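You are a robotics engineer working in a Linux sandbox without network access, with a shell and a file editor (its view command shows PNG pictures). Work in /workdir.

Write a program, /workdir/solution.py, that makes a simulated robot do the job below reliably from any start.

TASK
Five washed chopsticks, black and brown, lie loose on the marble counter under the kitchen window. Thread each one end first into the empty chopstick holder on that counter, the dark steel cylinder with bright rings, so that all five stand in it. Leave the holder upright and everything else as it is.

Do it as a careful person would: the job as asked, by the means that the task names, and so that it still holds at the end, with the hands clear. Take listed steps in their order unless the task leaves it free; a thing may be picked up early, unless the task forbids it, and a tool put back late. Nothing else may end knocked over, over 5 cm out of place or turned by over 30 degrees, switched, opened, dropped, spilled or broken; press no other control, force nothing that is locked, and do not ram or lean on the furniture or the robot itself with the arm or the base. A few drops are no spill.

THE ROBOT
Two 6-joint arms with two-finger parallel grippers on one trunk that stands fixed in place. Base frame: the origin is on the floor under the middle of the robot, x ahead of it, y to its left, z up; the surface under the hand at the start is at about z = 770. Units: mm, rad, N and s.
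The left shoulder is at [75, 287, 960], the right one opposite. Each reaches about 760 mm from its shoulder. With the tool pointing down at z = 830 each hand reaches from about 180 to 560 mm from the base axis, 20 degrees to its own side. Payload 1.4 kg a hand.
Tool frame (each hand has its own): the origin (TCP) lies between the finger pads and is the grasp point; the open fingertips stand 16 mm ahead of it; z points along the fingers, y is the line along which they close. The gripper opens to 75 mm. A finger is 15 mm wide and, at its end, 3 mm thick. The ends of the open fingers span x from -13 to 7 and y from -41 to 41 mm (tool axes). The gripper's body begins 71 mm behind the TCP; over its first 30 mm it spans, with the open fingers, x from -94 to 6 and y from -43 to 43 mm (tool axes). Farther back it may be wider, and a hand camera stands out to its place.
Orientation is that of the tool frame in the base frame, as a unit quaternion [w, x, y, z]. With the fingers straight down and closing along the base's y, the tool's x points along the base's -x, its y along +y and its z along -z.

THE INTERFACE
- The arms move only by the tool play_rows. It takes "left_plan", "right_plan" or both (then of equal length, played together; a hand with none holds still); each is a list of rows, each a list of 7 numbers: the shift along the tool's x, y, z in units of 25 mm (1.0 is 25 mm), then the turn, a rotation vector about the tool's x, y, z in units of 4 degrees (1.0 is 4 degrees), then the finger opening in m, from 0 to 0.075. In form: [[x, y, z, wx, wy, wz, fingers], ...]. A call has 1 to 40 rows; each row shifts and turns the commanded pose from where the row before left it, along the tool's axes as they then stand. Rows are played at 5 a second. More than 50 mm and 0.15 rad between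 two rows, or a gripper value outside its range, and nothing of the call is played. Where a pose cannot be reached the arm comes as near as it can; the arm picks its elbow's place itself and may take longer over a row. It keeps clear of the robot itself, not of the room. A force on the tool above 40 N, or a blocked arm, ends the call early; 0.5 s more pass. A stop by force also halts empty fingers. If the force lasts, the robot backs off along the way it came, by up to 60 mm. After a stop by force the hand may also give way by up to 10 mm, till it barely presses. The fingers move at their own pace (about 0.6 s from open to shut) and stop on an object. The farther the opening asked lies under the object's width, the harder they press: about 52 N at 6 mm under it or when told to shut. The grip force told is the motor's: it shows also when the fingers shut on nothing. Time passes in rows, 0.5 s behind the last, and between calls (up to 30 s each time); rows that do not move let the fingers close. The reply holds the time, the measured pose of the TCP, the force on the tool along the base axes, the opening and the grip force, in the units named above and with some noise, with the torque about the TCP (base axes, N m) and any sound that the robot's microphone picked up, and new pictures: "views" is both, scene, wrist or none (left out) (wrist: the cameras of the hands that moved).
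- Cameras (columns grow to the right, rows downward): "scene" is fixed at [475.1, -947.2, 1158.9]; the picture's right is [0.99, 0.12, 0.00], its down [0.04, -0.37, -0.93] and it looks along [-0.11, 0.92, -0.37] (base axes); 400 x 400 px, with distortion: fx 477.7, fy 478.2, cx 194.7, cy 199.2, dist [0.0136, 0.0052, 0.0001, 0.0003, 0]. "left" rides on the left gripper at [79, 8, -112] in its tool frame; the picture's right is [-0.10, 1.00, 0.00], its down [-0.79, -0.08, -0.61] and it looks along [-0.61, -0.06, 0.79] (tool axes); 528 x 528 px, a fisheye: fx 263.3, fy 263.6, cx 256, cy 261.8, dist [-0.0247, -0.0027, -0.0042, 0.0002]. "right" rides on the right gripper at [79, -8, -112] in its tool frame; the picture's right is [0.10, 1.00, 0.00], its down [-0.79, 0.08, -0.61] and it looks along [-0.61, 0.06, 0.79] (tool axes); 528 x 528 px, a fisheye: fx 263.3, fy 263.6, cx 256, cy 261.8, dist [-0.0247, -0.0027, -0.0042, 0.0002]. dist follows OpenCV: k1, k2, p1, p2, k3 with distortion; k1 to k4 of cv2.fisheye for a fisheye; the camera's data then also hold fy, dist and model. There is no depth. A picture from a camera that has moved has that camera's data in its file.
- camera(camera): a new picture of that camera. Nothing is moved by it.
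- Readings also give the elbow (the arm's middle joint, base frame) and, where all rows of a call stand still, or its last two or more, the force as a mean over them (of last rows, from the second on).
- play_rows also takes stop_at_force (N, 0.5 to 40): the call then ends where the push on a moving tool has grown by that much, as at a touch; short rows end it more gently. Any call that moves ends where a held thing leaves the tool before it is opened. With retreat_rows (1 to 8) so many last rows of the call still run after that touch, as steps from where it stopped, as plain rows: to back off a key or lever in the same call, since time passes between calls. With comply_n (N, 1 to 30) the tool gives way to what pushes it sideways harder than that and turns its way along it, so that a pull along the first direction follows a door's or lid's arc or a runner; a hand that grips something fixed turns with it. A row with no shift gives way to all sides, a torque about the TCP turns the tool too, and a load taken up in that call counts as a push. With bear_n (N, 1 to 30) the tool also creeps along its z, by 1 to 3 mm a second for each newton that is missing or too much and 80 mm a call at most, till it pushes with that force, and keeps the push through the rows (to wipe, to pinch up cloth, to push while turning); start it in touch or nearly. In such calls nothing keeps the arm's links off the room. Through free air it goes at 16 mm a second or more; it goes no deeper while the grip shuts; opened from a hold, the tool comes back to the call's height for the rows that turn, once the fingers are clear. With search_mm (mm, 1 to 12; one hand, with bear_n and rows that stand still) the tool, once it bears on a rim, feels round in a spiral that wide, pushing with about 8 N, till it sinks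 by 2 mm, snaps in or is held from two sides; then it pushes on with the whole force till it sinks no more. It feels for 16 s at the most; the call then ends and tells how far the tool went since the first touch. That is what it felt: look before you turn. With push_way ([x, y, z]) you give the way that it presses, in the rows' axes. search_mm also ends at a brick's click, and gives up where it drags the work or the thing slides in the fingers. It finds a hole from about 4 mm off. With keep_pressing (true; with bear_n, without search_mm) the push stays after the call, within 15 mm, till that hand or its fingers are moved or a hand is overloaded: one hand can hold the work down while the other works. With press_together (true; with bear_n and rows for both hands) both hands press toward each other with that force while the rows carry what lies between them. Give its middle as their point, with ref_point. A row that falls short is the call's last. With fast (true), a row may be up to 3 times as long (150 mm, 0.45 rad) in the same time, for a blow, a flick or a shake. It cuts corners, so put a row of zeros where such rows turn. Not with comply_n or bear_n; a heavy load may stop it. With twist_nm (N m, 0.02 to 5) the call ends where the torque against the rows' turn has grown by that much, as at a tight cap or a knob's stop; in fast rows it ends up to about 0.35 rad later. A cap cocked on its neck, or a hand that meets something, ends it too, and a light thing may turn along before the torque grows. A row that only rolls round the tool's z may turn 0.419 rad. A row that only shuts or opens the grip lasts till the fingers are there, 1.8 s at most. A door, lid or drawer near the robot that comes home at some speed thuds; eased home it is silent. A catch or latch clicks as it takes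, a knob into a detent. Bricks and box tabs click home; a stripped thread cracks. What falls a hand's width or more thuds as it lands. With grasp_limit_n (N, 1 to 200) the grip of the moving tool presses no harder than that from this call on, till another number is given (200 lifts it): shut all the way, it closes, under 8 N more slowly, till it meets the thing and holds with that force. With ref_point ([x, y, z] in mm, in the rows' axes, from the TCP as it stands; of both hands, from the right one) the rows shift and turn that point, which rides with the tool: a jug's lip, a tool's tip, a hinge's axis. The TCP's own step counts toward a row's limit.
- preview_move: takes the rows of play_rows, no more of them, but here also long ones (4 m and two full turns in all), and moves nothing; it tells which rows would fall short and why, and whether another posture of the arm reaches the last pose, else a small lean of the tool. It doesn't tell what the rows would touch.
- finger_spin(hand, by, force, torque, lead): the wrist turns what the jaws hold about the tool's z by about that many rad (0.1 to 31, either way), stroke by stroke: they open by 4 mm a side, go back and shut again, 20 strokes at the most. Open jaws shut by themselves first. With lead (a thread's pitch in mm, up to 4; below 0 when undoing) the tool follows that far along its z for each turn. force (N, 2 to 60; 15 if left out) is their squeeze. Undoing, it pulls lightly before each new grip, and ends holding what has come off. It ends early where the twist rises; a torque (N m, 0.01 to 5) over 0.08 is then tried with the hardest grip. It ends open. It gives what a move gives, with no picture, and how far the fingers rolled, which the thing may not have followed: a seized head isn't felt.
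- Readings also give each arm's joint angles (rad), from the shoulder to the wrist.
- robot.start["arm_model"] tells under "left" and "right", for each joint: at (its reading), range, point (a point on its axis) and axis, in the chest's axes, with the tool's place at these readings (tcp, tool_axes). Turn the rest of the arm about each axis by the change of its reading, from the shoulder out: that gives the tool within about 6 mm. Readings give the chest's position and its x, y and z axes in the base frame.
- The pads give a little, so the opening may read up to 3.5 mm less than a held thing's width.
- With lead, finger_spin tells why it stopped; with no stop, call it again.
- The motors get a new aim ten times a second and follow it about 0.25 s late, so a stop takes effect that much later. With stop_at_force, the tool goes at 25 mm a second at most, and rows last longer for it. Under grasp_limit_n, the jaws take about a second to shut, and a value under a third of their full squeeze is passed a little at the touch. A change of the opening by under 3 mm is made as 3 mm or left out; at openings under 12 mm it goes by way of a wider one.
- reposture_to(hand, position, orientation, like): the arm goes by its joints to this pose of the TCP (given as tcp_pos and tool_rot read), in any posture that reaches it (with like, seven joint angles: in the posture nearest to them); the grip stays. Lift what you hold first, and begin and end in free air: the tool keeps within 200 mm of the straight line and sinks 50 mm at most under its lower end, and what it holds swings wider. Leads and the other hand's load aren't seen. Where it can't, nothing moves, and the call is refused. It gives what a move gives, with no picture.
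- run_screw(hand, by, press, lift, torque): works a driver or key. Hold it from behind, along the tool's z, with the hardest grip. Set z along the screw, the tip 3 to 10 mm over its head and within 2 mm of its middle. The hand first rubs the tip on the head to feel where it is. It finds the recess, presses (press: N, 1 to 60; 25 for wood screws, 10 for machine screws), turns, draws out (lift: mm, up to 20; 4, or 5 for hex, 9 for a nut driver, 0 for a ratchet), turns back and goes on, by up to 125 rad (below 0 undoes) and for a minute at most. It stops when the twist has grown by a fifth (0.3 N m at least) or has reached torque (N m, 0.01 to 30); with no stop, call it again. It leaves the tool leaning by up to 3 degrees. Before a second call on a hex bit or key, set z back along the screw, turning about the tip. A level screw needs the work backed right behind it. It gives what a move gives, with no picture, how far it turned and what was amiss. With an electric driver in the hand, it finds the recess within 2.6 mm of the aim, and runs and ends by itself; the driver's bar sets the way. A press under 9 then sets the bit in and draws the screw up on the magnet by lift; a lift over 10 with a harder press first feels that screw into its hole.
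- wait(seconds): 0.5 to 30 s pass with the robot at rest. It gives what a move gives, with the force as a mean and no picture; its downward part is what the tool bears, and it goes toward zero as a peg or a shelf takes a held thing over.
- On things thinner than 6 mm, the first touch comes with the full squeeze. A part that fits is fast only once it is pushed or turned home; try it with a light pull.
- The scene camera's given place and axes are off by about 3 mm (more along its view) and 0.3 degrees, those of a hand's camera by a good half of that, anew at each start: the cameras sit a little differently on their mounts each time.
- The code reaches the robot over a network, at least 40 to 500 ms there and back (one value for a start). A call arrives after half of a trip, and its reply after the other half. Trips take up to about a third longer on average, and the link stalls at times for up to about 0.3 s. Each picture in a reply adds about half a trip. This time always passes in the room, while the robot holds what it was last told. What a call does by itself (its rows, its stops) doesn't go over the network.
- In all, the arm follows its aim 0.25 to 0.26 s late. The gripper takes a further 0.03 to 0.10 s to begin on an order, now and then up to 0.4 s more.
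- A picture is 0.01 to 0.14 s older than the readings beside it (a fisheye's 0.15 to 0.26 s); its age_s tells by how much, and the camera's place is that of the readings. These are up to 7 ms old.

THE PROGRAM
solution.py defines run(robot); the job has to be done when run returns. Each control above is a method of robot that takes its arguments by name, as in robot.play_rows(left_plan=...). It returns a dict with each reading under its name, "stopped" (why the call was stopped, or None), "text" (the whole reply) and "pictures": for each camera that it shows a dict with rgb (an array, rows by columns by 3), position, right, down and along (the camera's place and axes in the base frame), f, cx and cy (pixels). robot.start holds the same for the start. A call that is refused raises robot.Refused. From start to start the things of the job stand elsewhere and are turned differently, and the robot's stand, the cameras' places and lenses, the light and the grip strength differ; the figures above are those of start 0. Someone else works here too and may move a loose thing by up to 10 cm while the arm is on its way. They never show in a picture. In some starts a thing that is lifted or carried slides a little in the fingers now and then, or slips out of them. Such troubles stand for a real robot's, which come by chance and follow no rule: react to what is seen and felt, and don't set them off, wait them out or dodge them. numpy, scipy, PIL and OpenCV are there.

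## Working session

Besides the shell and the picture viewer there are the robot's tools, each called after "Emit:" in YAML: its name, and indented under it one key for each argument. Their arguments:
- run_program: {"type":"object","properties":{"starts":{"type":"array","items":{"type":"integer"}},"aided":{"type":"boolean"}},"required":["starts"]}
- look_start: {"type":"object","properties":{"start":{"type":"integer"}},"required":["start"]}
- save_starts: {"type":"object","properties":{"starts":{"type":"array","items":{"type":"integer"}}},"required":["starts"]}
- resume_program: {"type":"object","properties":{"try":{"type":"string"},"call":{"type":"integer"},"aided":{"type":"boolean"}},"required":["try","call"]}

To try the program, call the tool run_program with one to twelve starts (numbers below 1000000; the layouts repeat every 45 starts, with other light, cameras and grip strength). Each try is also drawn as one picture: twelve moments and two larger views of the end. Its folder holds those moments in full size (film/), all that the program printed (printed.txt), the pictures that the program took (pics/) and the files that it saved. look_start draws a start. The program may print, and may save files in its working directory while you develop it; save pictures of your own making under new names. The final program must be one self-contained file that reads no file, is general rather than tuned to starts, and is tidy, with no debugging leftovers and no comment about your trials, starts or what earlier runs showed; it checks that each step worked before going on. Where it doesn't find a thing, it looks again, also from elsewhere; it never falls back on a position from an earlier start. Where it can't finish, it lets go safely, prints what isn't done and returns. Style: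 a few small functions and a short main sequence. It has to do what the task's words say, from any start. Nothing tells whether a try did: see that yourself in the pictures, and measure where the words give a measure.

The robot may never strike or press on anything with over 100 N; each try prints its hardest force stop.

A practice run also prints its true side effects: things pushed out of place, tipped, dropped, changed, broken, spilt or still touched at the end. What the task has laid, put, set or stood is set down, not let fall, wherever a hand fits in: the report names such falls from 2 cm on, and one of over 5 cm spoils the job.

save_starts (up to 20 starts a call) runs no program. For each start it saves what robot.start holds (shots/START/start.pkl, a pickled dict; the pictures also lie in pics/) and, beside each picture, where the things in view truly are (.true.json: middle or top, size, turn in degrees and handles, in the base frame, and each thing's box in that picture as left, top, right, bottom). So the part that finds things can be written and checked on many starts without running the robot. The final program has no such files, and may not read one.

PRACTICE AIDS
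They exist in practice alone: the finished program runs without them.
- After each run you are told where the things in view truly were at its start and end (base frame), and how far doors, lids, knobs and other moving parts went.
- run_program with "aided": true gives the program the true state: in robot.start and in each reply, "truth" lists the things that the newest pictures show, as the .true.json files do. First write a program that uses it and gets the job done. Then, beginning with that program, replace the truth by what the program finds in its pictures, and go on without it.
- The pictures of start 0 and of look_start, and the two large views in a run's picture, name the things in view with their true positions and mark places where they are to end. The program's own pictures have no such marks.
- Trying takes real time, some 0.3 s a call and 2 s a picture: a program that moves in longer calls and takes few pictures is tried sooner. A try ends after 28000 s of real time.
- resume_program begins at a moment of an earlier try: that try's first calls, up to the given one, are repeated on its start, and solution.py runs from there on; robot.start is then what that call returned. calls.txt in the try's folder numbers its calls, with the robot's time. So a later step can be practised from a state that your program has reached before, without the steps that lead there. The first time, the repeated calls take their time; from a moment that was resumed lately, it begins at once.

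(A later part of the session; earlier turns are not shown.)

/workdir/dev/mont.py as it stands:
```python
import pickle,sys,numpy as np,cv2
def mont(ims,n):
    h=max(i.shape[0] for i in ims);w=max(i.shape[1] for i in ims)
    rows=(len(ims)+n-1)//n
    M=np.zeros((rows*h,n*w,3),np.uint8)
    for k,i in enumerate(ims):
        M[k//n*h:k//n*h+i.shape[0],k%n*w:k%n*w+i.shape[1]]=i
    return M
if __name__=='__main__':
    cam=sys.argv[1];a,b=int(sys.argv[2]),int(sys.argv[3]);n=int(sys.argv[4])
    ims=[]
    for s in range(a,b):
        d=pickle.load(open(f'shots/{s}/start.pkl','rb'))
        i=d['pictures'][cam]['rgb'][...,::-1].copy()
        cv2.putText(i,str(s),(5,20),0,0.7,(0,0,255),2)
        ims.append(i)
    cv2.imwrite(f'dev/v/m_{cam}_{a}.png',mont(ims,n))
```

View /workdir/dev/v/m_scene_0.png

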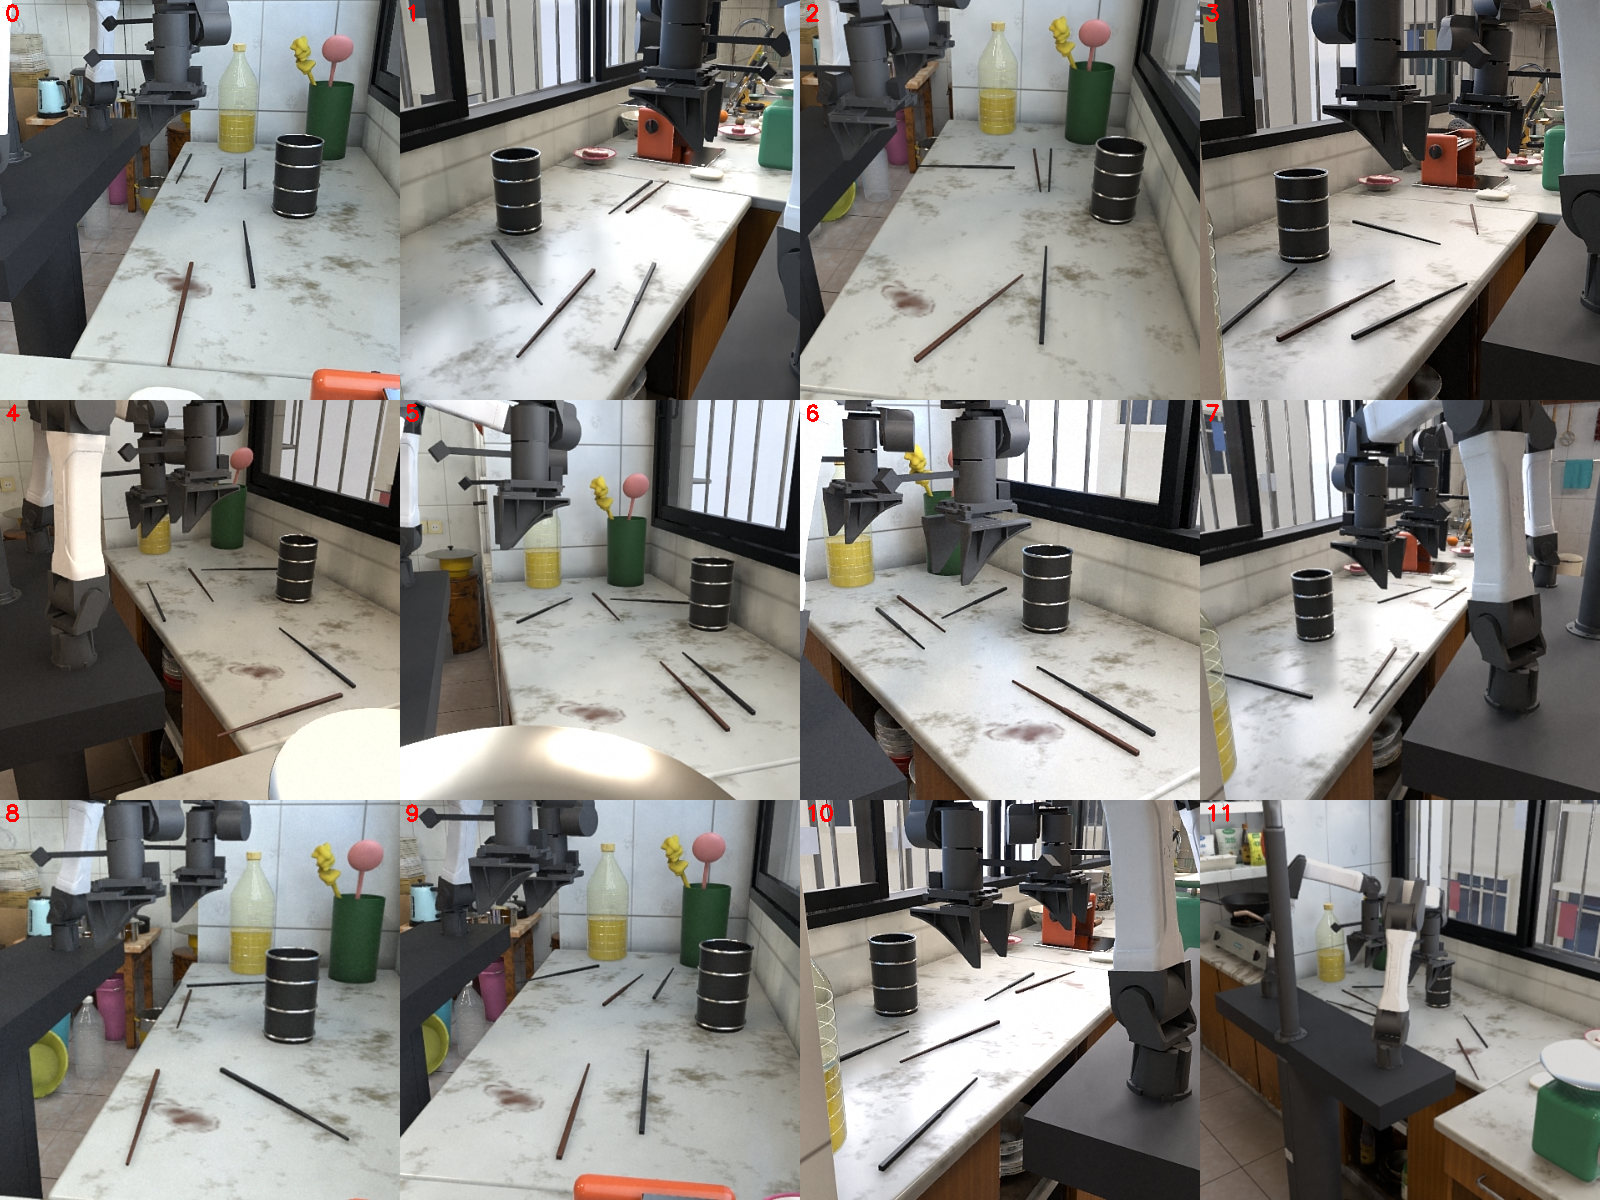

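View /workdir/dev/v/m_left_0.png

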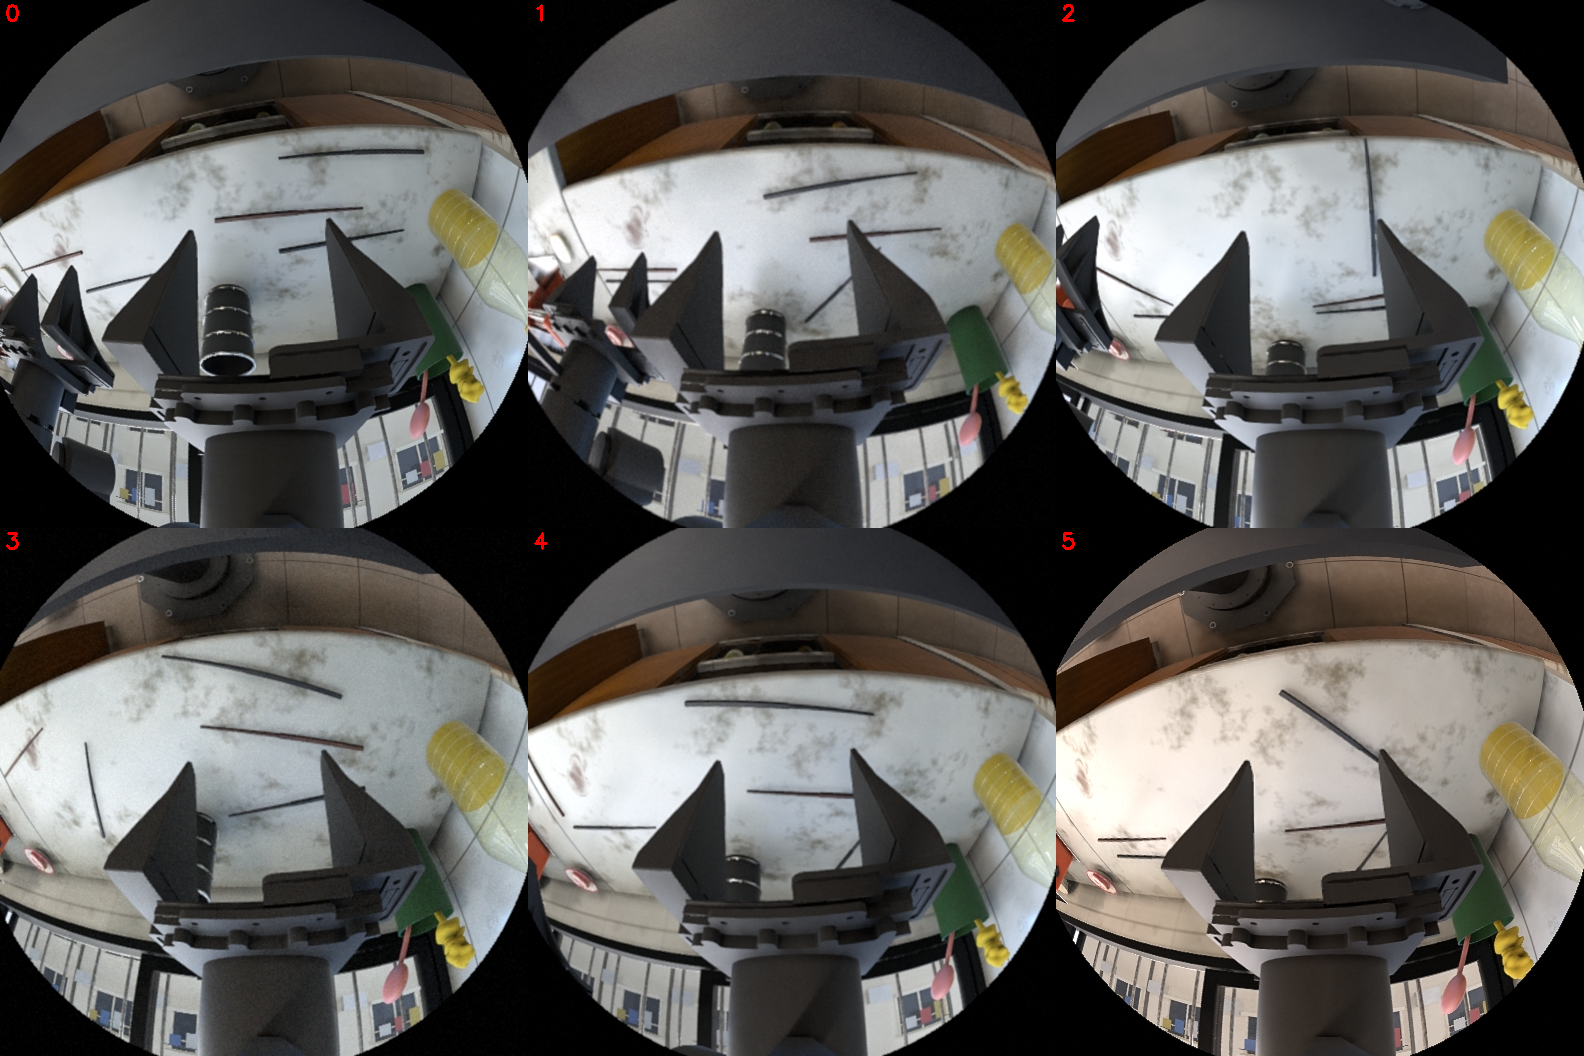

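```bash
cd /workdir; cat > dev/geo.py <<'E'
import numpy as np, cv2
from scipy.spatial.transform import Rotation as Rot
class Cam:
    def __init__(s,p):
        s.p=np.array(p['position'],float)
        R=np.array([p['right'],p['down'],p['along']],float).T
        u,_,v=np.linalg.svd(R); s.R=u@v
        s.f=np.array([p['f'],p.get('fy',p['f'])]); s.c=np.array([p['cx'],p['cy']]); s.k=np.array(p['dist'],float); s.fish=p['model']=='fisheye'
        s.rgb=p.get('rgb')
    def moved(s,d):
        import copy
        c=copy.copy(s); c.R=Rot.from_rotvec(d[:3]).as_matrix()@s.R; c.p=s.p+d[3:6]; return c
    def proj(s,P):
        Q=(np.asarray(P,float)-s.p)@s.R
        if s.fish:
            r=np.hypot(Q[...,0],Q[...,1])+1e-9; t=np.arctan2(r,Q[...,2]); t2=t*t
            td=t*(1+t2*(s.k[0]+t2*(s.k[1]+t2*(s.k[2]+t2*s.k[3]))))
            xy=Q[...,:2]*(td/r)[...,None]
        else:
            xy=Q[...,:2]/Q[...,2:]; r2=(xy**2).sum(-1,keepdims=True)
            xy=xy*(1+r2*(s.k[0]+r2*s.k[1]))
        return xy*s.f+s.c
    def ray(s,uv):
        xy=(np.asarray(uv,float)-s.c)/s.f; rd=np.linalg.norm(xy,axis=-1,keepdims=True)+1e-12
        if s.fish:
            t=rd.copy()
            for _ in range(8):
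                t2=t*t; t=rd/(1+t2*(s.k[0]+t2*(s.k[1]+t2*(s.k[2]+t2*s.k[3]))))
            d=np.concatenate([xy/rd*np.sin(t),np.cos(t)],-1)
        else:
            r=rd.copy()
            for _ in range(8): r=rd/(1+r*r*(s.k[0]+r*r*s.k[1]))
            d=np.concatenate([xy*r/rd,np.ones_like(r)],-1); d/=np.linalg.norm(d,axis=-1,keepdims=True)
        return d@s.R.T
    def onplane(s,uv,z):
        d=s.ray(uv); return s.p+d*((z-s.p[2])/d[...,2:])
def corners(t):
    a=np.radians(t['yaw']); R=Rot.from_euler('z',a).as_matrix()
    S=np.array([[i,j,k] for i in(-1,1) for j in(-1,1) for k in(-1,1)])*np.array(t['size'])/2
    return S@R.T+np.array(t['centre'])
def ends(t):
    a=np.radians(t['yaw']); d=np.array([np.cos(a),np.sin(a),0])*120
    return np.array([t['centre']-d,t['centre']+d])
E
cat > /tmp/a.py <<'E'
import sys; sys.path.insert(0,'dev')
from geo import *
import pickle,json
from mont import mont
ims=[]
for s in [0,3]:
  d=pickle.load(open(f'shots/{s}/start.pkl','rb'))
  for c in ['scene','left','right']:
    cam=Cam(d['pictures'][c]); im=cam.rgb[...,::-1].copy()
    for t in json.load(open(f'shots/{s}/pics/000_{c}.true.json'))['things']:
        if 'centre' in t:
            uv=cam.proj(corners(t)); 
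            if s==0: print(c,t['name'],np.r_[uv.min(0),uv.max(0)].round(1),t['box'])
            if t['name']=='chopstick':
                for k,e in enumerate(cam.proj(ends(t))): cv2.circle(im,tuple(int(round(x)) for x in e),3,(0,0,255) if k else (255,0,0),1)
    ims.append(im)
cv2.imwrite('dev/v/a.png',mont(ims,3))
E
python3 /tmp/a.py
```

```text
scene chopstick [174.  152.2 190.8 182.8] [176, 153, 192, 184]
scene chopstick [202.7 165.1 222.3 201.3] [204, 168, 223, 203]
scene chopstick [242.  155.8 245.  188.2] [243, 158, 246, 189]
scene chopstick [165.1 259.4 191.9 363.9] [167, 262, 194, 366]
scene chopstick [240.7 217.6 254.2 286.7] [243, 220, 256, 288]
scene chopstick holder [269.6 132.6 325.1 218.4] [270, 134, 325, 219]
scene cooking oil bottle [209.8  40.7 266.3 154.4] [217, 43, 258, 153]
left chopstick [286.8 168.9 430.9 177.2] [278, 131, 429, 176]
left chopstick [219.4 223.9 367.  230.2] [215, 204, 364, 225]
left chopstick [280.1 249.5 406.2 265.9] [279, 224, 405, 255]
left chopstick [ 23.3 243.2  88.1 259.4] [21, 251, 83, 274]
left chopstick [ 85.9 269.3 179.7 287.3] [85, 272, 155, 297]
left chopstick holder [186.9 289.3 250.7 382.8] [197, 284, 256, 377]
left cooking oil bottle [422.9 201.4 562.5 388.4] [417, 181, 538, 380]
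right chopstick [434.8 189.7 509.9 223.4] [432, 187, 507, 219]
right chopstick [359.5 225.9 463.  257.4] [357, 224, 460, 251]
right chopstick [390.2 273.8 474.6 282.1] [389, 269, 472, 279]
right chopstick [ 38.4 211.6 165.2 218.1] [38, 205, 164, 229]
right chopstick [135.3 266.6 287.7 273.7] [136, 267, 285, 274]
right chopstick holder [287.8 296.5 368.5 401.8] [289, 296, 316, 371]
right cooking oil bottle [481.8 245.8 578.1 393.1] [475, 247, 529, 360]
```

View /workdir/dev/v/a.png

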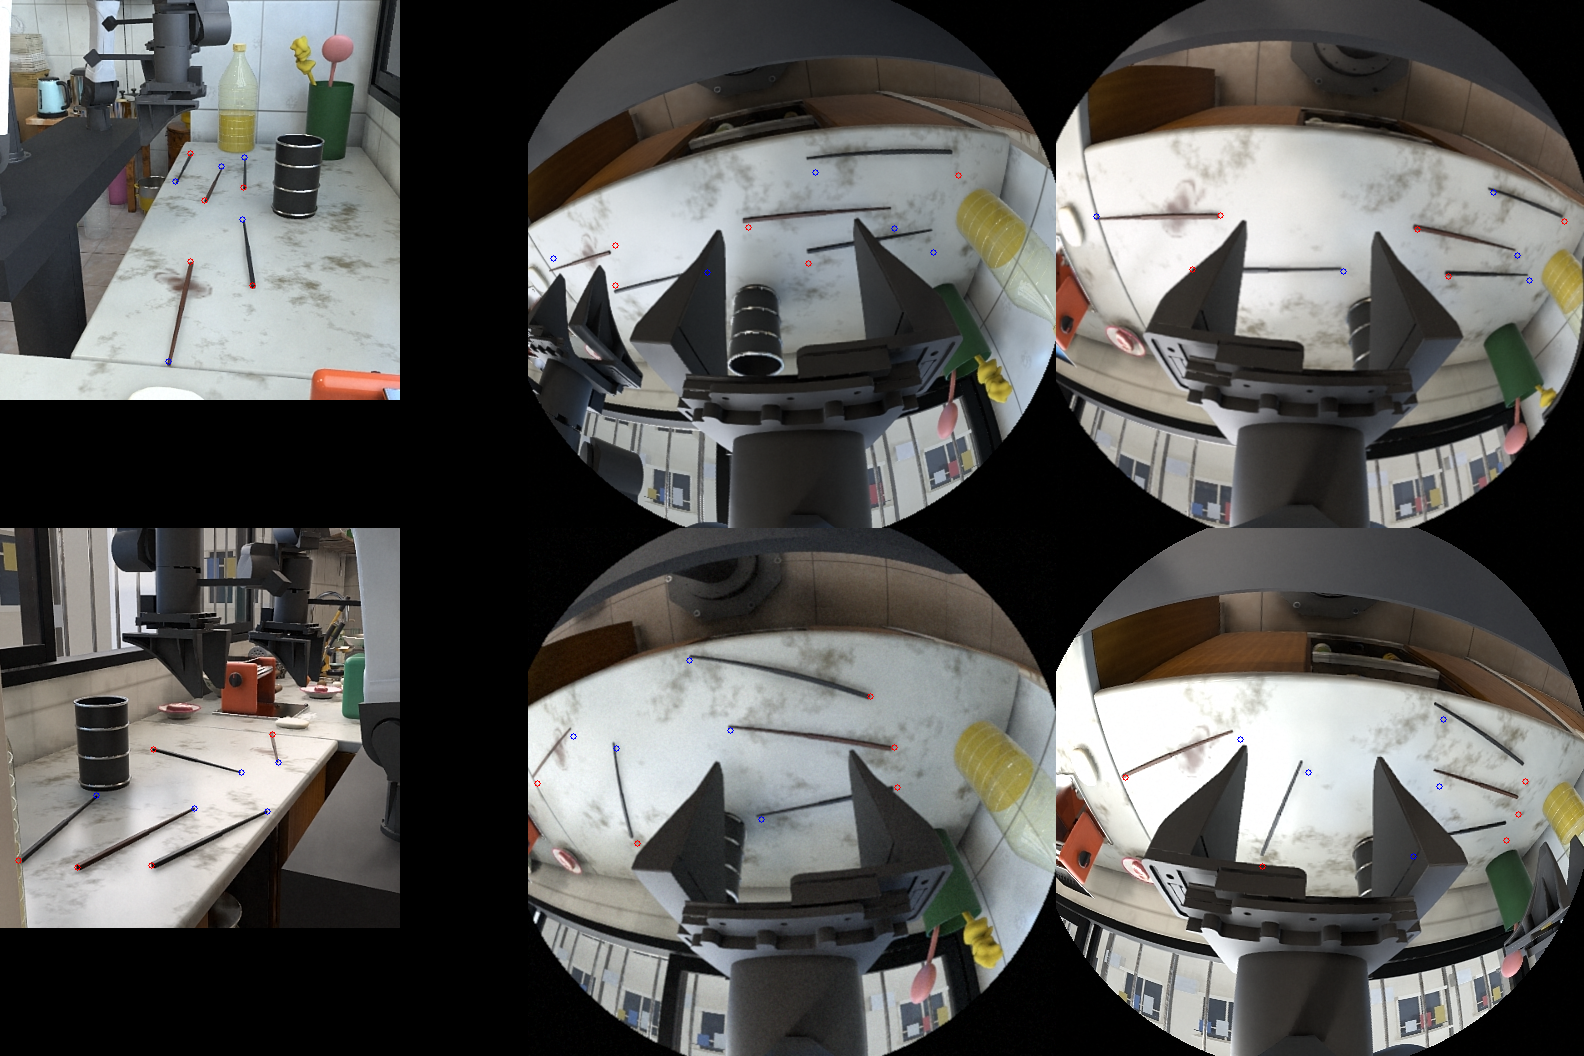

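```bash
cd /workdir; cat > dev/kin.py <<'E'
import numpy as np
from scipy.spatial.transform import Rotation as Rot
SH={'left':np.array([60.,300,960]),'right':np.array([60.,-300,960])}
L0,L1,L2,B2,L3,L4,OFF=20.,264.,252.2,0.2402,73.8,166.4,44.
LO=np.array([-2.58,-1.536,0.035,-1.536,-1.536,-2.059]);HI=np.array([2.58,2.059,3.054,1.536,1.536,2.059])
def rz(a): c,s=np.cos(a),np.sin(a); return np.array([[c,-s,0],[s,c,0],[0,0,1.]])
def ry(a): c,s=np.cos(a),np.sin(a); return np.array([[c,0,s],[0,1.,0],[-s,0,c]])
def rx(a): c,s=np.cos(a),np.sin(a); return np.array([[1.,0,0],[0,c,-s],[0,s,c]])
def fk(side,q):
    H=rz(q[0]); p=SH[side]+H@[L0,0,0]+H@ry(q[1])@[0,0,L1]+H@ry(q[1]+q[2]-B2)@[0,0,L2]
    R=H@ry(q[1]+q[2]+q[3]); p=p+R@[0,0,L3]
    R=R@rx(q[4])@rz(q[5]); return p+R@[OFF,0,L4],R
def ik(side,p,R):
    w=p-R@[OFF,0,L4]-SH[side]; h=np.arctan2(w[1],w[0]); M=rz(-h)@R
    pitch=np.arctan2(M[0,2],M[2,2])%(2*np.pi); q5=-np.arcsin(M[1,2]); q6=np.arctan2(M[1,0],M[1,1])
    r=np.hypot(w[0],w[1])-L0-L3*np.sin(pitch); z=w[2]-L3*np.cos(pitch); d=np.hypot(r,z)
    c=(d*d-L1*L1-L2*L2)/(2*L1*L2)
    if abs(c)>1: return None
    e=np.arccos(c); q2=np.arctan2(r,z)-np.arctan2(L2*np.sin(e),L1+L2*np.cos(e))
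    q=np.array([h,q2,e+B2,pitch-q2-e-B2,q5,q6])
    return q if (q>LO).all() and (q<HI).all() else None
def q_of(side,j):
    s=-1 if side=='left' else 1
    return np.array([s*j[0],j[1],j[3],j[4],s*(np.pi/2-j[5]),s*j[6]])
def pose_of(r,side):
    w,x,y,z=r[side+'_tool_rot']; return np.array(r[side+'_tcp_pos'],float),Rot.from_quat([x,y,z,w]).as_matrix()
if __name__=='__main__':
    import pickle
    for s in [0,17,28]:
        d=pickle.load(open(f'shots/{s}/start.pkl','rb'))
        for side in SH:
            q=q_of(side,d[side+'_joint angles']); p,R=fk(side,q); P,RR=pose_of(d,side)
            print(side,q.round(3),(p-P).round(1),np.degrees(Rot.from_matrix(R@RR.T).as_rotvec()).round(2),(ik(side,P,RR)-q).round(3))
E
python3 dev/kin.py
```

```text
left [-0.726  0.215  1.435  1.487 -0.005 -0.724] [ 1.   1.4 -0.2] [ 0.37 -0.38  0.  ] [-0.001  0.001 -0.001  0.001  0.009 -0.001]
right [0.49  0.183 1.684 1.271 0.007 0.489] [ 1.  -1.8  0.2] [-0.59 -0.37 -0.06] [ 0.     0.001  0.001 -0.001 -0.012 -0.001]
left [0.527 0.103 1.782 1.253 0.01  0.524] [ 1.3 -3.  -0.4] [-0.97 -0.59  0.05] [-0.     0.001 -0.001  0.    -0.02   0.001]
right [ 0.478  0.173  1.47   1.496 -0.005  0.476] [-1.   1.4  0.2] [0.56 0.46 0.  ] [ 0.001 -0.002  0.001 -0.002  0.012  0.001]
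left [0.766 0.056 1.59  1.485 0.01  0.766] [ 2.3 -2.2 -0.1] [-0.8  -0.84 -0.01] [-0.001  0.     0.002 -0.001 -0.02  -0.001]
right [ 0.778  0.311  1.52   1.299 -0.002  0.778] [-0.3  0.3 -0.1] [0.21 0.19 0.  ] [ 0.001  0.    -0.001  0.001  0.005  0.001]
```

```bash
cd /workdir; sed -i 's|s\*(np.pi/2-j\[5\])|s*(j[5]-np.pi/2)|' dev/kin.py; python3 dev/kin.py
cat > dev/probe_common.py <<'E'
import pickle
LOG=[]
class Arm:
    def __init__(s,robot,side):
        s.robot,s.side=robot,side; s.p,s.R=pose_of(robot.start,side); s.w=0.075; s.r=robot.start
    def rows(s,poses):
        out=[];p,R=s.p,s.R
        for P,Q in poses:
            out.append([*(R.T@(P-p)/25),*(Rot.from_matrix(R.T@Q).as_rotvec(degrees=True)/4),s.w]); p,R=P,Q
        return [[float(x) for x in r] for r in out]
    def play(s,poses,tag='',**kw):
        for k in range(0,len(poses),40):
            part=poses[k:k+40]
            a=dict(kw)
            if k+40<len(poses): a.pop('views',None)
            r=s.robot.play_rows(**{s.side+'_plan':s.rows(part)},**a); s.p,s.R=part[-1]; s.r=r
            LOG.append(dict(side=s.side,cmd=(s.p,s.R),r=r,tag=tag))
            P,Q=pose_of(r,s.side)
            print(tag,s.side,r['clock'],'cmd',s.p.round(1),'err',(P-s.p).round(1),Rot.from_matrix(Q@s.R.T).as_rotvec(degrees=True).round(1),'F',r[s.side+'_force'],'w',r[s.side+'_gripper_width'],r[s.side+'_gripper_force'],r['stopped'])
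        return r
    def joint(s,p,R,tag='',hold=2,**kw):
        q0,q1=ik(s.side,s.p,s.R),ik(s.side,np.array(p,float),R)
        if q1 is None: print('unreachable',tag,p); return
        n=int(max(np.abs(q1-q0).sum()/0.12,1))+1
        while True:
            ps=[fk(s.side,q0+(q1-q0)*t) for t in np.linspace(0,1,n+1)]
            if all(np.linalg.norm(a[0]-b[0])<40 and Rot.from_matrix(a[1].T@b[1]).magnitude()<0.13 for a,b in zip(ps,ps[1:])): break
            n+=1
        return s.play(ps[1:]+[ps[-1]]*hold,tag,**kw)
    def line(s,p,step=20,tag='',hold=2,**kw):
        p=np.array(p,float); n=int(np.linalg.norm(p-s.p)/step)+1
        ps=[(s.p+(p-s.p)*t,s.R) for t in np.linspace(0,1,n+1)[1:]]
        return s.play(ps+[ps[-1]]*hold,tag,**kw)
def aim(head,pitch,roll=0):
    return rz(np.radians(head))@ry(np.radians(pitch))@rz(np.radians(roll))
def dump(): pickle.dump(LOG,open('log.pkl','wb'))
E
cat > dev/p1.py <<'E'
def run(robot):
    LOG.append(dict(side=None,r=robot.start,tag='start'))
    L,R=Arm(robot,'left'),Arm(robot,'right')
    print(robot.start['text'][:0], robot.start.keys())
    for k in range(2): L.play([(L.p,L.R)]*3,'still')
    L.joint([260,330,1020],aim(0,160),'park'); R.joint([260,-330,1020],aim(0,160),'park')
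    for A,s in((L,1),(R,-1)):
        for p,o in [((300,250,1050),(0,150,0)),((380,200,1050),(-20*s,140,0)),((300,100,1000),(-30*s,150,0)),((400,200,950),(0,180,0)),((400,200,950),(70*s,180,0)),((400,200,950),(-90*s,180,0)),
                    ((480,200,900),(-90*s,165,0)),((330,200,900),(90*s,165,0)),((350,130,1050),(-30*s,120,0)),((420,80,1060),(-30*s,110,0)),((560,0,1150),(-30*s,110,0)),((560,0,1080),(-30*s,130,0)),((300,250,1050),(0,150,0))]:
            r=A.joint([p[0],p[1]*s,p[2]],aim(*o),'view',views='wrist')
        print(r['text'])
        A.joint([260,330*s,1020],aim(0,160),'park')
    dump()
E
cat dev/kin.py | sed '/^if __name__/,$d' > /tmp/k.py; cat /tmp/k.py dev/probe_common.py dev/p1.py > solution.py
```

```text
left [-0.726  0.215  1.435  1.487  0.005 -0.724] [-0.1  0.2  0. ] [-0.04 -0.01 -0.  ] [-0.001  0.001 -0.001  0.001 -0.    -0.001]
right [ 0.49   0.183  1.684  1.271 -0.007  0.489] [-0.1  0.2  0.5] [ 0.1   0.   -0.06] [ 0.     0.001  0.001 -0.001  0.002 -0.001]
left [ 0.527  0.103  1.782  1.253 -0.01   0.524] [-0.4 -0.   0.1] [0.04 0.   0.06] [-0.     0.001 -0.001  0.     0.001  0.001]
right [0.478 0.173 1.47  1.496 0.005 0.476] [-0.2 -0.2  0. ] [ 0.03  0.19 -0.  ] [ 0.001 -0.002  0.001 -0.002  0.002  0.001]
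left [ 0.766  0.056  1.59   1.485 -0.01   0.766] [-0.1  0.3  0.5] [ 0.04 -0.03  0.  ] [-0.001  0.     0.002 -0.001  0.    -0.001]
right [0.778 0.311 1.52  1.299 0.002 0.778] [ 0.2 -0.2 -0.2] [ 0.03  0.01 -0.  ] [ 0.001  0.    -0.001  0.001  0.001  0.001]
```

Emit:
run_program:
  starts: [0,3]
  aided: true

```text
start 0: the program ran to its end; ended at 147 s after 34 calls; force stops 0; side effects: none; picture: runs/003_start0/film.png
truly, at the start (base frame, mm): chopstick middle [303.0, 241.0, 773.0], turned 89.0 degrees; chopstick holder top [569.0, -10.0, 773.0], turned 0.0 degrees; chopstick middle [392.0, 131.0, 773.0], turned -95.0 degrees; chopstick middle [462.0, 223.0, 773.0], turned -89.0 degrees; chopstick middle [388.0, -382.0, 773.0], turned 91.0 degrees; chopstick middle [477.0, -202.0, 773.0], turned -85.0 degrees; chopstick holder middle [569.0, -10.0, 845.0], turned 0.0 degrees; cooking oil bottle middle [430.0, 450.0, 920.0], turned -59.0 degrees
truly, at the end (base frame, mm): chopstick middle [303.0, 241.0, 773.0], turned 89.0 degrees; chopstick holder top [569.0, -10.0, 773.0], turned 0.0 degrees; chopstick middle [392.0, 131.0, 773.0], turned -95.0 degrees; chopstick middle [462.0, 223.0, 773.0], turned -89.0 degrees; chopstick middle [388.0, -382.0, 773.0], turned 91.0 degrees; chopstick middle [477.0, -202.0, 773.0], turned -85.0 degrees; cooking oil bottle middle [430.0, 450.0, 920.0], turned -59.0 degrees; bottle brush middle [655.0, 421.0, 931.0], turned -1.0 degrees; dough slab middle [400.0, -580.0, 781.0], turned 0.0 degrees; plastic ladle middle [673.0, 387.0, 939.0], turned -1.0 degrees
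truly, parts that move: first kitchen window slides from 0 (shut) to 535 (open) mm: 0 at the start, 0 to 0 on the way, 0 at the end
] [-0.1  0.6  0.2] F [-1.8, -1.1, -2.5] w 75.0 0.1 None
view right 86.4 cmd [ 380. -200. 1050.] err [-3.3 -1.8 -1.4] [-0.2  0.7 -0.9] F [-2.7, -1.3, -3.0] w 75.0 0.0 None
view right 89.4 cmd [ 300. -100. 1000.] err [3.4 3.1 3.9] [ 0.8 -0.6  0.3] F [0.7, -2.3, 0.1] w 75.0 0.1 None
view right 94.5 cmd [ 400. -200.  950.] err [ 0.2 -0.6  0.5] [-0.1 -0.3  0.2] F [-4.6, -1.1, -2.1] w 75.0 0.1 None
view right 98.4 cmd [ 400. -200.  950.] err [ 1.2  1.5 -2.3] [-0.1  0.8  0.8] F [3.8, 0.8, -0.2] w 75.0 0.0 None
view right 104.6 cmd [ 400. -200.  950.] err [-3.3 -1.5 -0.3] [-0.   0.  -0.5] F [-3.8, -1.3, -0.9] w 75.0 0.1 None
view right 107.7 cmd [ 480. -200.  900.] err [-1.3  0.2  2.2] [-0.4 -0.1 -0.3] F [-7.2, -0.8, -0.2] w 75.0 0.0 None
view right 116.6 cmd [ 330.9 -193.3  902.3] err [-0.1  1.4 -1.5] [0.5 0.3 0.2] F [4.9, 1.6, 0.4] w 75.0 0.1 None
view right 118.3 cmd [ 330. -200.  900.] err [-1.5  0.8 -2.9] [0.3 0.6 0.3] F [2.6, 1.0, -0.3] w 75.0 0.0 None
view right 126.3 cmd [ 350. -130. 1050.] err [-0.1 -1.7 -0.5] [ 0.1  0.5 -0.5] F [1.6, 0.7, 1.0] w 75.0 0.0 None
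view right 128.8 cmd [ 420.  -80. 1060.] err [-3.7 -2.2 -4.1] [-0.2  0.6  0.3] F [-3.1, -2.4, -2.3] w 75.0 0.1 None
view right 133.7 cmd [ 560.   -0. 1150.] err [-3.   0.   4.4] [ 0.6 -0.5 -0.1] F [-5.6, -2.6, -3.4] w 75.0 0.0 None
view right 137.4 cmd [ 560.   -0. 1080.] err [-1.6  0.9  3. ] [ 0.1 -0.5  0. ] F [0.7, 1.0, 1.0] w 75.0 0.0 None
view right 144.2 cmd [ 300. -250. 1050.] err [1.  0.7 1. ] [ 0.1 -0.4  0.4] F [1.3, 1.7, 2.2] w 75.0 0.0 None
clock: 144.2
left_tcp_pos: [262.0, 330.2, 1021.7]
left_tool_rot: [0.177, -0.001, 0.984, 0.0]
left_force: [0.7, -0.4, 0.8]
left_mean force: [1.07, -0.66, 0.66]
left_moment: [0.04, -0.02, 0.02]
left_gripper_width: 75.0
left_gripper_force: 0.1
left_joint angles: [-0.161, -0.401, 0.0, 1.976, 1.215, 1.517, -0.148]
left_elbow: [-22.1, 287.0, 1202.8]
right_tcp_pos: [301.0, -249.3, 1051.0]
right_tool_rot: [0.262, -0.003, 0.965, 0.002]
right_force: [1.3, 1.7, 2.2]
right_mean force: [2.33, 1.62, 2.87]
right_moment: [-0.01, -0.01, -0.02]
right_gripper_width: 75.0
right_gripper_force: 0.0
right_joint angles: [0.251, -0.374, 0.0, 1.883, 1.114, 1.691, 0.213]
right_elbow: [-14.0, -318.9, 1206.2]
right joints allow a turn about the tool's z of: [1.92, -2.443]
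chest position: [-0.0, -0.2, 960.1]
chest axes: [[1.0, 0.0, 0.0], [0.0, 1.0, 0.0], [0.0, 0.0, 1.0]]
park right 147.3 cmd [ 260. -330. 1020.] err [ 1.9 -0.9  0.7] [-0.2 -0.5 -0.3] F [1.6, 0.2, 1.9] w 75.0 0.1 None

start 3: the program ran to its end; ended at 144 s after 34 calls; force stops 0; side effects: none; picture: runs/003_start3/film.png
truly, at the start (base frame, mm): chopstick middle [316.0, 219.0, 773.0], turned 72.0 degrees; chopstick holder top [588.0, 90.0, 773.0], turned 0.0 degrees; chopstick middle [410.0, 258.0, 773.0], turned 79.0 degrees; chopstick middle [534.0, 276.0, 773.0], turned 102.0 degrees; chopstick middle [383.0, -271.0, 773.0], turned -70.0 degrees; chopstick middle [501.0, -100.0, 773.0], turned -17.0 degrees; chopstick holder middle [588.0, 90.0, 845.0], turned 0.0 degrees; cooking oil bottle middle [430.0, 550.0, 920.0], turned -59.0 degrees; bottle brush middle [655.0, 521.0, 931.0], turned -1.0 degrees; plastic ladle middle [673.0, 487.0, 939.0], turned -1.0 degrees
truly, at the end (base frame, mm): chopstick middle [316.0, 219.0, 773.0], turned 72.0 degrees; chopstick holder top [588.0, 90.0, 773.0], turned 0.0 degrees; chopstick middle [410.0, 258.0, 773.0], turned 79.0 degrees; chopstick middle [534.0, 276.0, 773.0], turned 102.0 degrees; chopstick middle [383.0, -271.0, 773.0], turned -70.0 degrees; chopstick middle [501.0, -100.0, 773.0], turned -17.0 degrees; cooking oil bottle middle [430.0, 550.0, 920.0], turned -59.0 degrees; dough slab middle [400.0, -480.0, 781.0], turned 0.0 degrees; spring scale pan middle [220.0, -700.0, 976.0], slid to 0.0 (shut -1.0, open 22.0); bottle brush middle [655.0, 521.0, 931.0], turned -1.0 degrees; spring scale middle [220.0, -700.0, 855.0], turned 0.0 degrees; noodle machine gap dial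 middle [580.0, -541.0, 875.0], turned to 0.0 degrees (shut 0.0, open 120.0); plastic ladle middle [673.0, 487.0, 939.0], turned -1.0 degrees; chopstick holder middle [588.0, 90.0, 845.0], turned 0.0 degrees
truly, parts that move: spring scale pan slides from -1 (shut) to 22 (open) mm: 0 at the start, 0 to 0 on the way, 0 at the end; noodle machine gap dial turns from 0 (shut) to 120 (open) degrees: 0 at the start, 0 to 0 on the way, 0 at the end
0.5 -2.8] [0.4 0.9 0.5] F [-0.4, -1.9, -2.1] w 75.0 0.1 None
view right 84.5 cmd [ 380. -200. 1050.] err [-4.  -2.3 -1.5] [-0.2  0.3 -0.5] F [-1.2, -1.5, -1.4] w 75.0 0.0 None
view right 87.4 cmd [ 300. -100. 1000.] err [0.1 1.6 3.1] [ 0.8 -0.2  0.1] F [-0.4, -0.2, 1.2] w 75.0 0.0 None
view right 92.4 cmd [ 400. -200.  950.] err [-0.8 -0.6  1.2] [-0.2 -0.6  0.2] F [-4.9, -0.8, -2.0] w 75.0 0.0 None
view right 96.3 cmd [ 400. -200.  950.] err [-0.1  1.4 -1.9] [-0.2  0.5  0.6] F [3.9, 1.0, 1.0] w 75.0 0.0 None
view right 102.3 cmd [ 400. -200.  950.] err [-3.3 -2.1  1. ] [-0.1 -0.2 -0.5] F [-3.5, -1.7, -1.3] w 75.0 0.0 None
view right 105.4 cmd [ 480. -200.  900.] err [-2.4 -0.6  2. ] [-0.5  0.1 -0.1] F [-3.8, 0.5, -0.7] w 75.0 0.0 None
view right 114.0 cmd [ 330.9 -193.3  902.3] err [-0.7  1.2 -1.3] [0.3 0.6 0.2] F [2.8, 0.7, 0.8] w 75.0 0.1 None
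view right 115.6 cmd [ 330. -200.  900.] err [-0.2  1.3 -1.3] [0.4 0.5 0. ] F [3.9, 0.2, 0.7] w 75.0 0.0 None
view right 123.5 cmd [ 350. -130. 1050.] err [ 0.  -0.4 -1.4] [-0.2  0.5 -0.7] F [2.0, 0.4, 2.0] w 75.0 0.0 None
view right 125.9 cmd [ 420.  -80. 1060.] err [-4.3 -1.2 -4. ] [-0.2  0.7 -0. ] F [-1.9, -2.1, -1.1] w 75.0 0.1 None
view right 130.8 cmd [ 560.   -0. 1150.] err [-3.3  0.7  3. ] [ 0.4 -0.5 -0.4] F [-3.0, -2.3, -3.4] w 75.0 0.0 None
view right 134.4 cmd [ 560.   -0. 1080.] err [-2.3  0.5  3.1] [-0.1 -0.5  0.1] F [4.7, 3.3, 3.6] w 75.0 0.1 None
view right 141.1 cmd [ 300. -250. 1050.] err [1.2 3.1 1.2] [ 0.3 -0.4  0.8] F [1.8, -0.6, 3.0] w 75.0 0.0 None
clock: 141.1
left_tcp_pos: [261.8, 330.7, 1020.8]
left_tool_rot: [0.177, -0.002, 0.984, 0.001]
left_force: [0.7, -1.2, -0.5]
left_mean force: [-0.26, -0.52, -0.06]
left_moment: [0.03, -0.04, 0.03]
left_gripper_width: 75.0
left_gripper_force: 0.0
left_joint angles: [-0.162, -0.401, 0.0, 1.979, 1.213, 1.517, -0.148]
left_elbow: [-21.9, 287.2, 1203.0]
right_tcp_pos: [301.2, -246.9, 1051.2]
right_tool_rot: [0.262, -0.006, 0.965, 0.004]
right_force: [1.8, -0.6, 3.0]
right_mean force: [2.0, 0.69, 2.72]
right_moment: [0.06, -0.04, 0.04]
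right_gripper_width: 75.0
right_gripper_force: 0.0
right_joint angles: [0.26, -0.372, 0.0, 1.88, 1.115, 1.691, 0.216]
right_elbow: [-13.1, -319.1, 1206.0]
right joints allow a turn about the tool's z of: [1.92, -2.443]
chest position: [0.0, 0.1, 959.8]
chest axes: [[1.0, 0.0, 0.0], [0.0, 1.0, 0.0], [0.0, 0.0, 1.0]]
park right 144.1 cmd [ 260. -330. 1020.] err [1.2 0.3 0.4] [-0.4 -0.4 -0.2] F [1.0, 2.3, 0.5] w 75.0 0.1 None
```

```bash
cd /workdir; ls runs/003_start0 runs/003_start0/pics | head -30; head -8 runs/003_start0/printed.txt | cut -c1-700; head -5 runs/003_start0/calls.txt | cut -c1-300; python3 - <<'E'
import sys; sys.path.insert(0,'dev')
import pickle,cv2
from mont import mont
L=pickle.load(open('runs/003_start0/log.pkl','rb'))
ims=[l['r']['pictures'][l['side']]['rgb'][...,::-1] for l in L if l['tag']=='view' and l['r']['pictures']]
print(len(ims)); print(L[6]['r'].keys()); print(L[6]['r']['truth'])
cv2.imwrite('dev/v/a.png',cv2.resize(mont(ims[:12],4),None,fx=.75,fy=.75,interpolation=cv2.INTER_AREA))
E
```

```text
runs/003_start0:
calls.txt
film
film.png
log.pkl
pics
printed.txt
solution.py

runs/003_start0/pics:
000_left.json
000_left.png
000_right.json
000_right.png
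000_scene.json
000_scene.png
006_left.json
006_left.png
008_left.json
008_left.png
009_left.json
009_left.png
011_left.json
011_left.png
013_left.json
013_left.png
014_left.json
014_left.png
016_left.json
016_left.png
 dict_keys(['stopped', 'text', 'clock', 'left_tcp_pos', 'left_tool_rot', 'left_force', 'left_moment', 'left_gripper_width', 'left_gripper_force', 'left_joint angles', 'left_elbow', 'right_tcp_pos', 'right_tool_rot', 'right_force', 'right_moment', 'right_gripper_width', 'right_gripper_force', 'right_joint angles', 'right_elbow', 'chest position', 'chest axes', 'truth', 'pictures', 'arm_model'])
still left 1.2 cmd [ 259.6   82.6 1018.1] err [0.1 0.  0. ] [0. 0. 0.] F [0.7, 0.1, 0.6] w 75.0 0.1 None
still left 2.5 cmd [ 259.6   82.6 1018.1] err [0.1 0.  0. ] [0. 0. 0.] F [-0.5, 1.2, 0.6] w 75.0 0.0 None
park left 9.1 cmd [ 260.  330. 1020.] err [-0.8 -1.7  1.2] [0.  0.3 0. ] F [1.3, -1.4, 1.9] w 75.0 0.1 None
park right 13.9 cmd [ 260. -330. 1020.] err [ 1.7 -0.2 -0.7] [-0.1  0.4 -0.1] F [2.5, 0.4, 1.8] w 75.0 0.1 None
view left 17.0 cmd [ 300.  250. 1050.] err [-4.3  1.  -2.9] [-0.1  0.8 -0. ] F [-2.1, 1.3, -2.5] w 75.0 0.0 None
view left 19.9 cmd [ 380.  200. 1050.] err [-2.   5.  -3.2] [0.2 0.6 0.8] F [-2.3, 1.6, -2.0] w 75.0 0.1 None
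view left 22.9 cmd [ 300.  100. 1000.] err [ 2.7 -1.3  2.7] [-0.8 -0.5 -0.3] F [1.0, 0.4, 1.5] w 75.0 0.1 None
1 1.2 s play_rows
2 2.5 s play_rows
3 9.1 s play_rows
4 13.9 s play_rows
5 17.0 s play_rows
26
dict_keys(['stopped', 'text', 'clock', 'left_tcp_pos', 'left_tool_rot', 'left_force', 'left_mean force', 'left_moment', 'left_gripper_width', 'left_gripper_force', 'left_joint angles', 'left_elbow', 'right_tcp_pos', 'right_tool_rot', 'right_force', 'right_mean force', 'right_moment', 'right_gripper_width', 'right_gripper_force', 'right_joint angles', 'right_elbow', "left joints allow a turn about the tool's z of", 'chest position', 'chest axes', 'truth', 'pictures'])
[{'name': 'chopstick', 'centre': [303.0, 241.0, 773.0], 'size': [240.0, 6.0, 7.0], 'yaw': 89.0, 'tilt': 0, 'foot_top_z': [770.0, 777.0]}, {'name': 'chopstick holder', 'top': [569.0, -10.0, 773.0], 'size': [60.0, 60.0], 'yaw': 0.0}, {'name': 'chopstick', 'centre': [392.0, 131.0, 773.0], 'size': [240.0, 6.0, 7.0], 'yaw': -95.0, 'tilt': 0, 'foot_top_z': [770.0, 777.0]}, {'name': 'chopstick', 'centre': [462.0, 223.0, 773.0], 'size': [240.0, 6.0, 7.0], 'yaw': -89.0, 'tilt': 0, 'foot_top_z': [770.0, 777.0]}, {'name': 'chopstick', 'centre': [388.0, -382.0, 773.0], 'size': [240.0, 6.0, 7.0], 'yaw': 91.0, 'tilt': 0, 'foot_top_z': [770.0, 777.0]}, {'name': 'chopstick', 'centre': [477.0, -202.0, 773.0], 'size': [240.0, 6.0, 7.0], 'yaw': -85.0, 'tilt': 0, 'foot_top_z': [770.0, 777.0]}, {'name': 'cooking oil bottle', 'centre': [430.0, 450.0, 920.0], 'size': [112.0, 112.0, 300.0], 'yaw': -59.0, 'tilt': 0, 'foot_top_z': [770.0, 1070.0]}, {'name': 'bottle brush', 'centre': [655.0, 421.0, 931.0], 'size': [50.0, 50.0, 345.0], 'yaw': -1.0, 'tilt': 26, 'foot_top_z': [764.0, 1099.0]}, {'name': 'plastic ladle', 'centre': [673.0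, 387.0, 939.0], 'size': [75.0, 30.0, 364.0], 'yaw': -1.0, 'tilt': 26, 'foot_top_z': [769.0, 1110.0]}, {'name': 'chopstick holder', 'centre': [569.0, -10.0, 845.0], 'size': [92.0, 88.0, 150.0], 'yaw': 0.0, 'tilt': 0, 'foot_top_z': [770.0, 920.0]}, {'name': 'dough slab', 'centre': [400.0, -580.0, 781.0], 'size': [85.0, 60.0, 22.0], 'yaw': 0.0, 'tilt': 0, 'foot_top_z': [770.0, 792.0]}, {'name': 'utensil pot', 'centre': [685.0, 420.0, 870.0], 'size': [120.0, 116.0, 200.0], 'yaw': 0.0, 'tilt': 0, 'foot_top_z': [770.0, 970.0]}]
```

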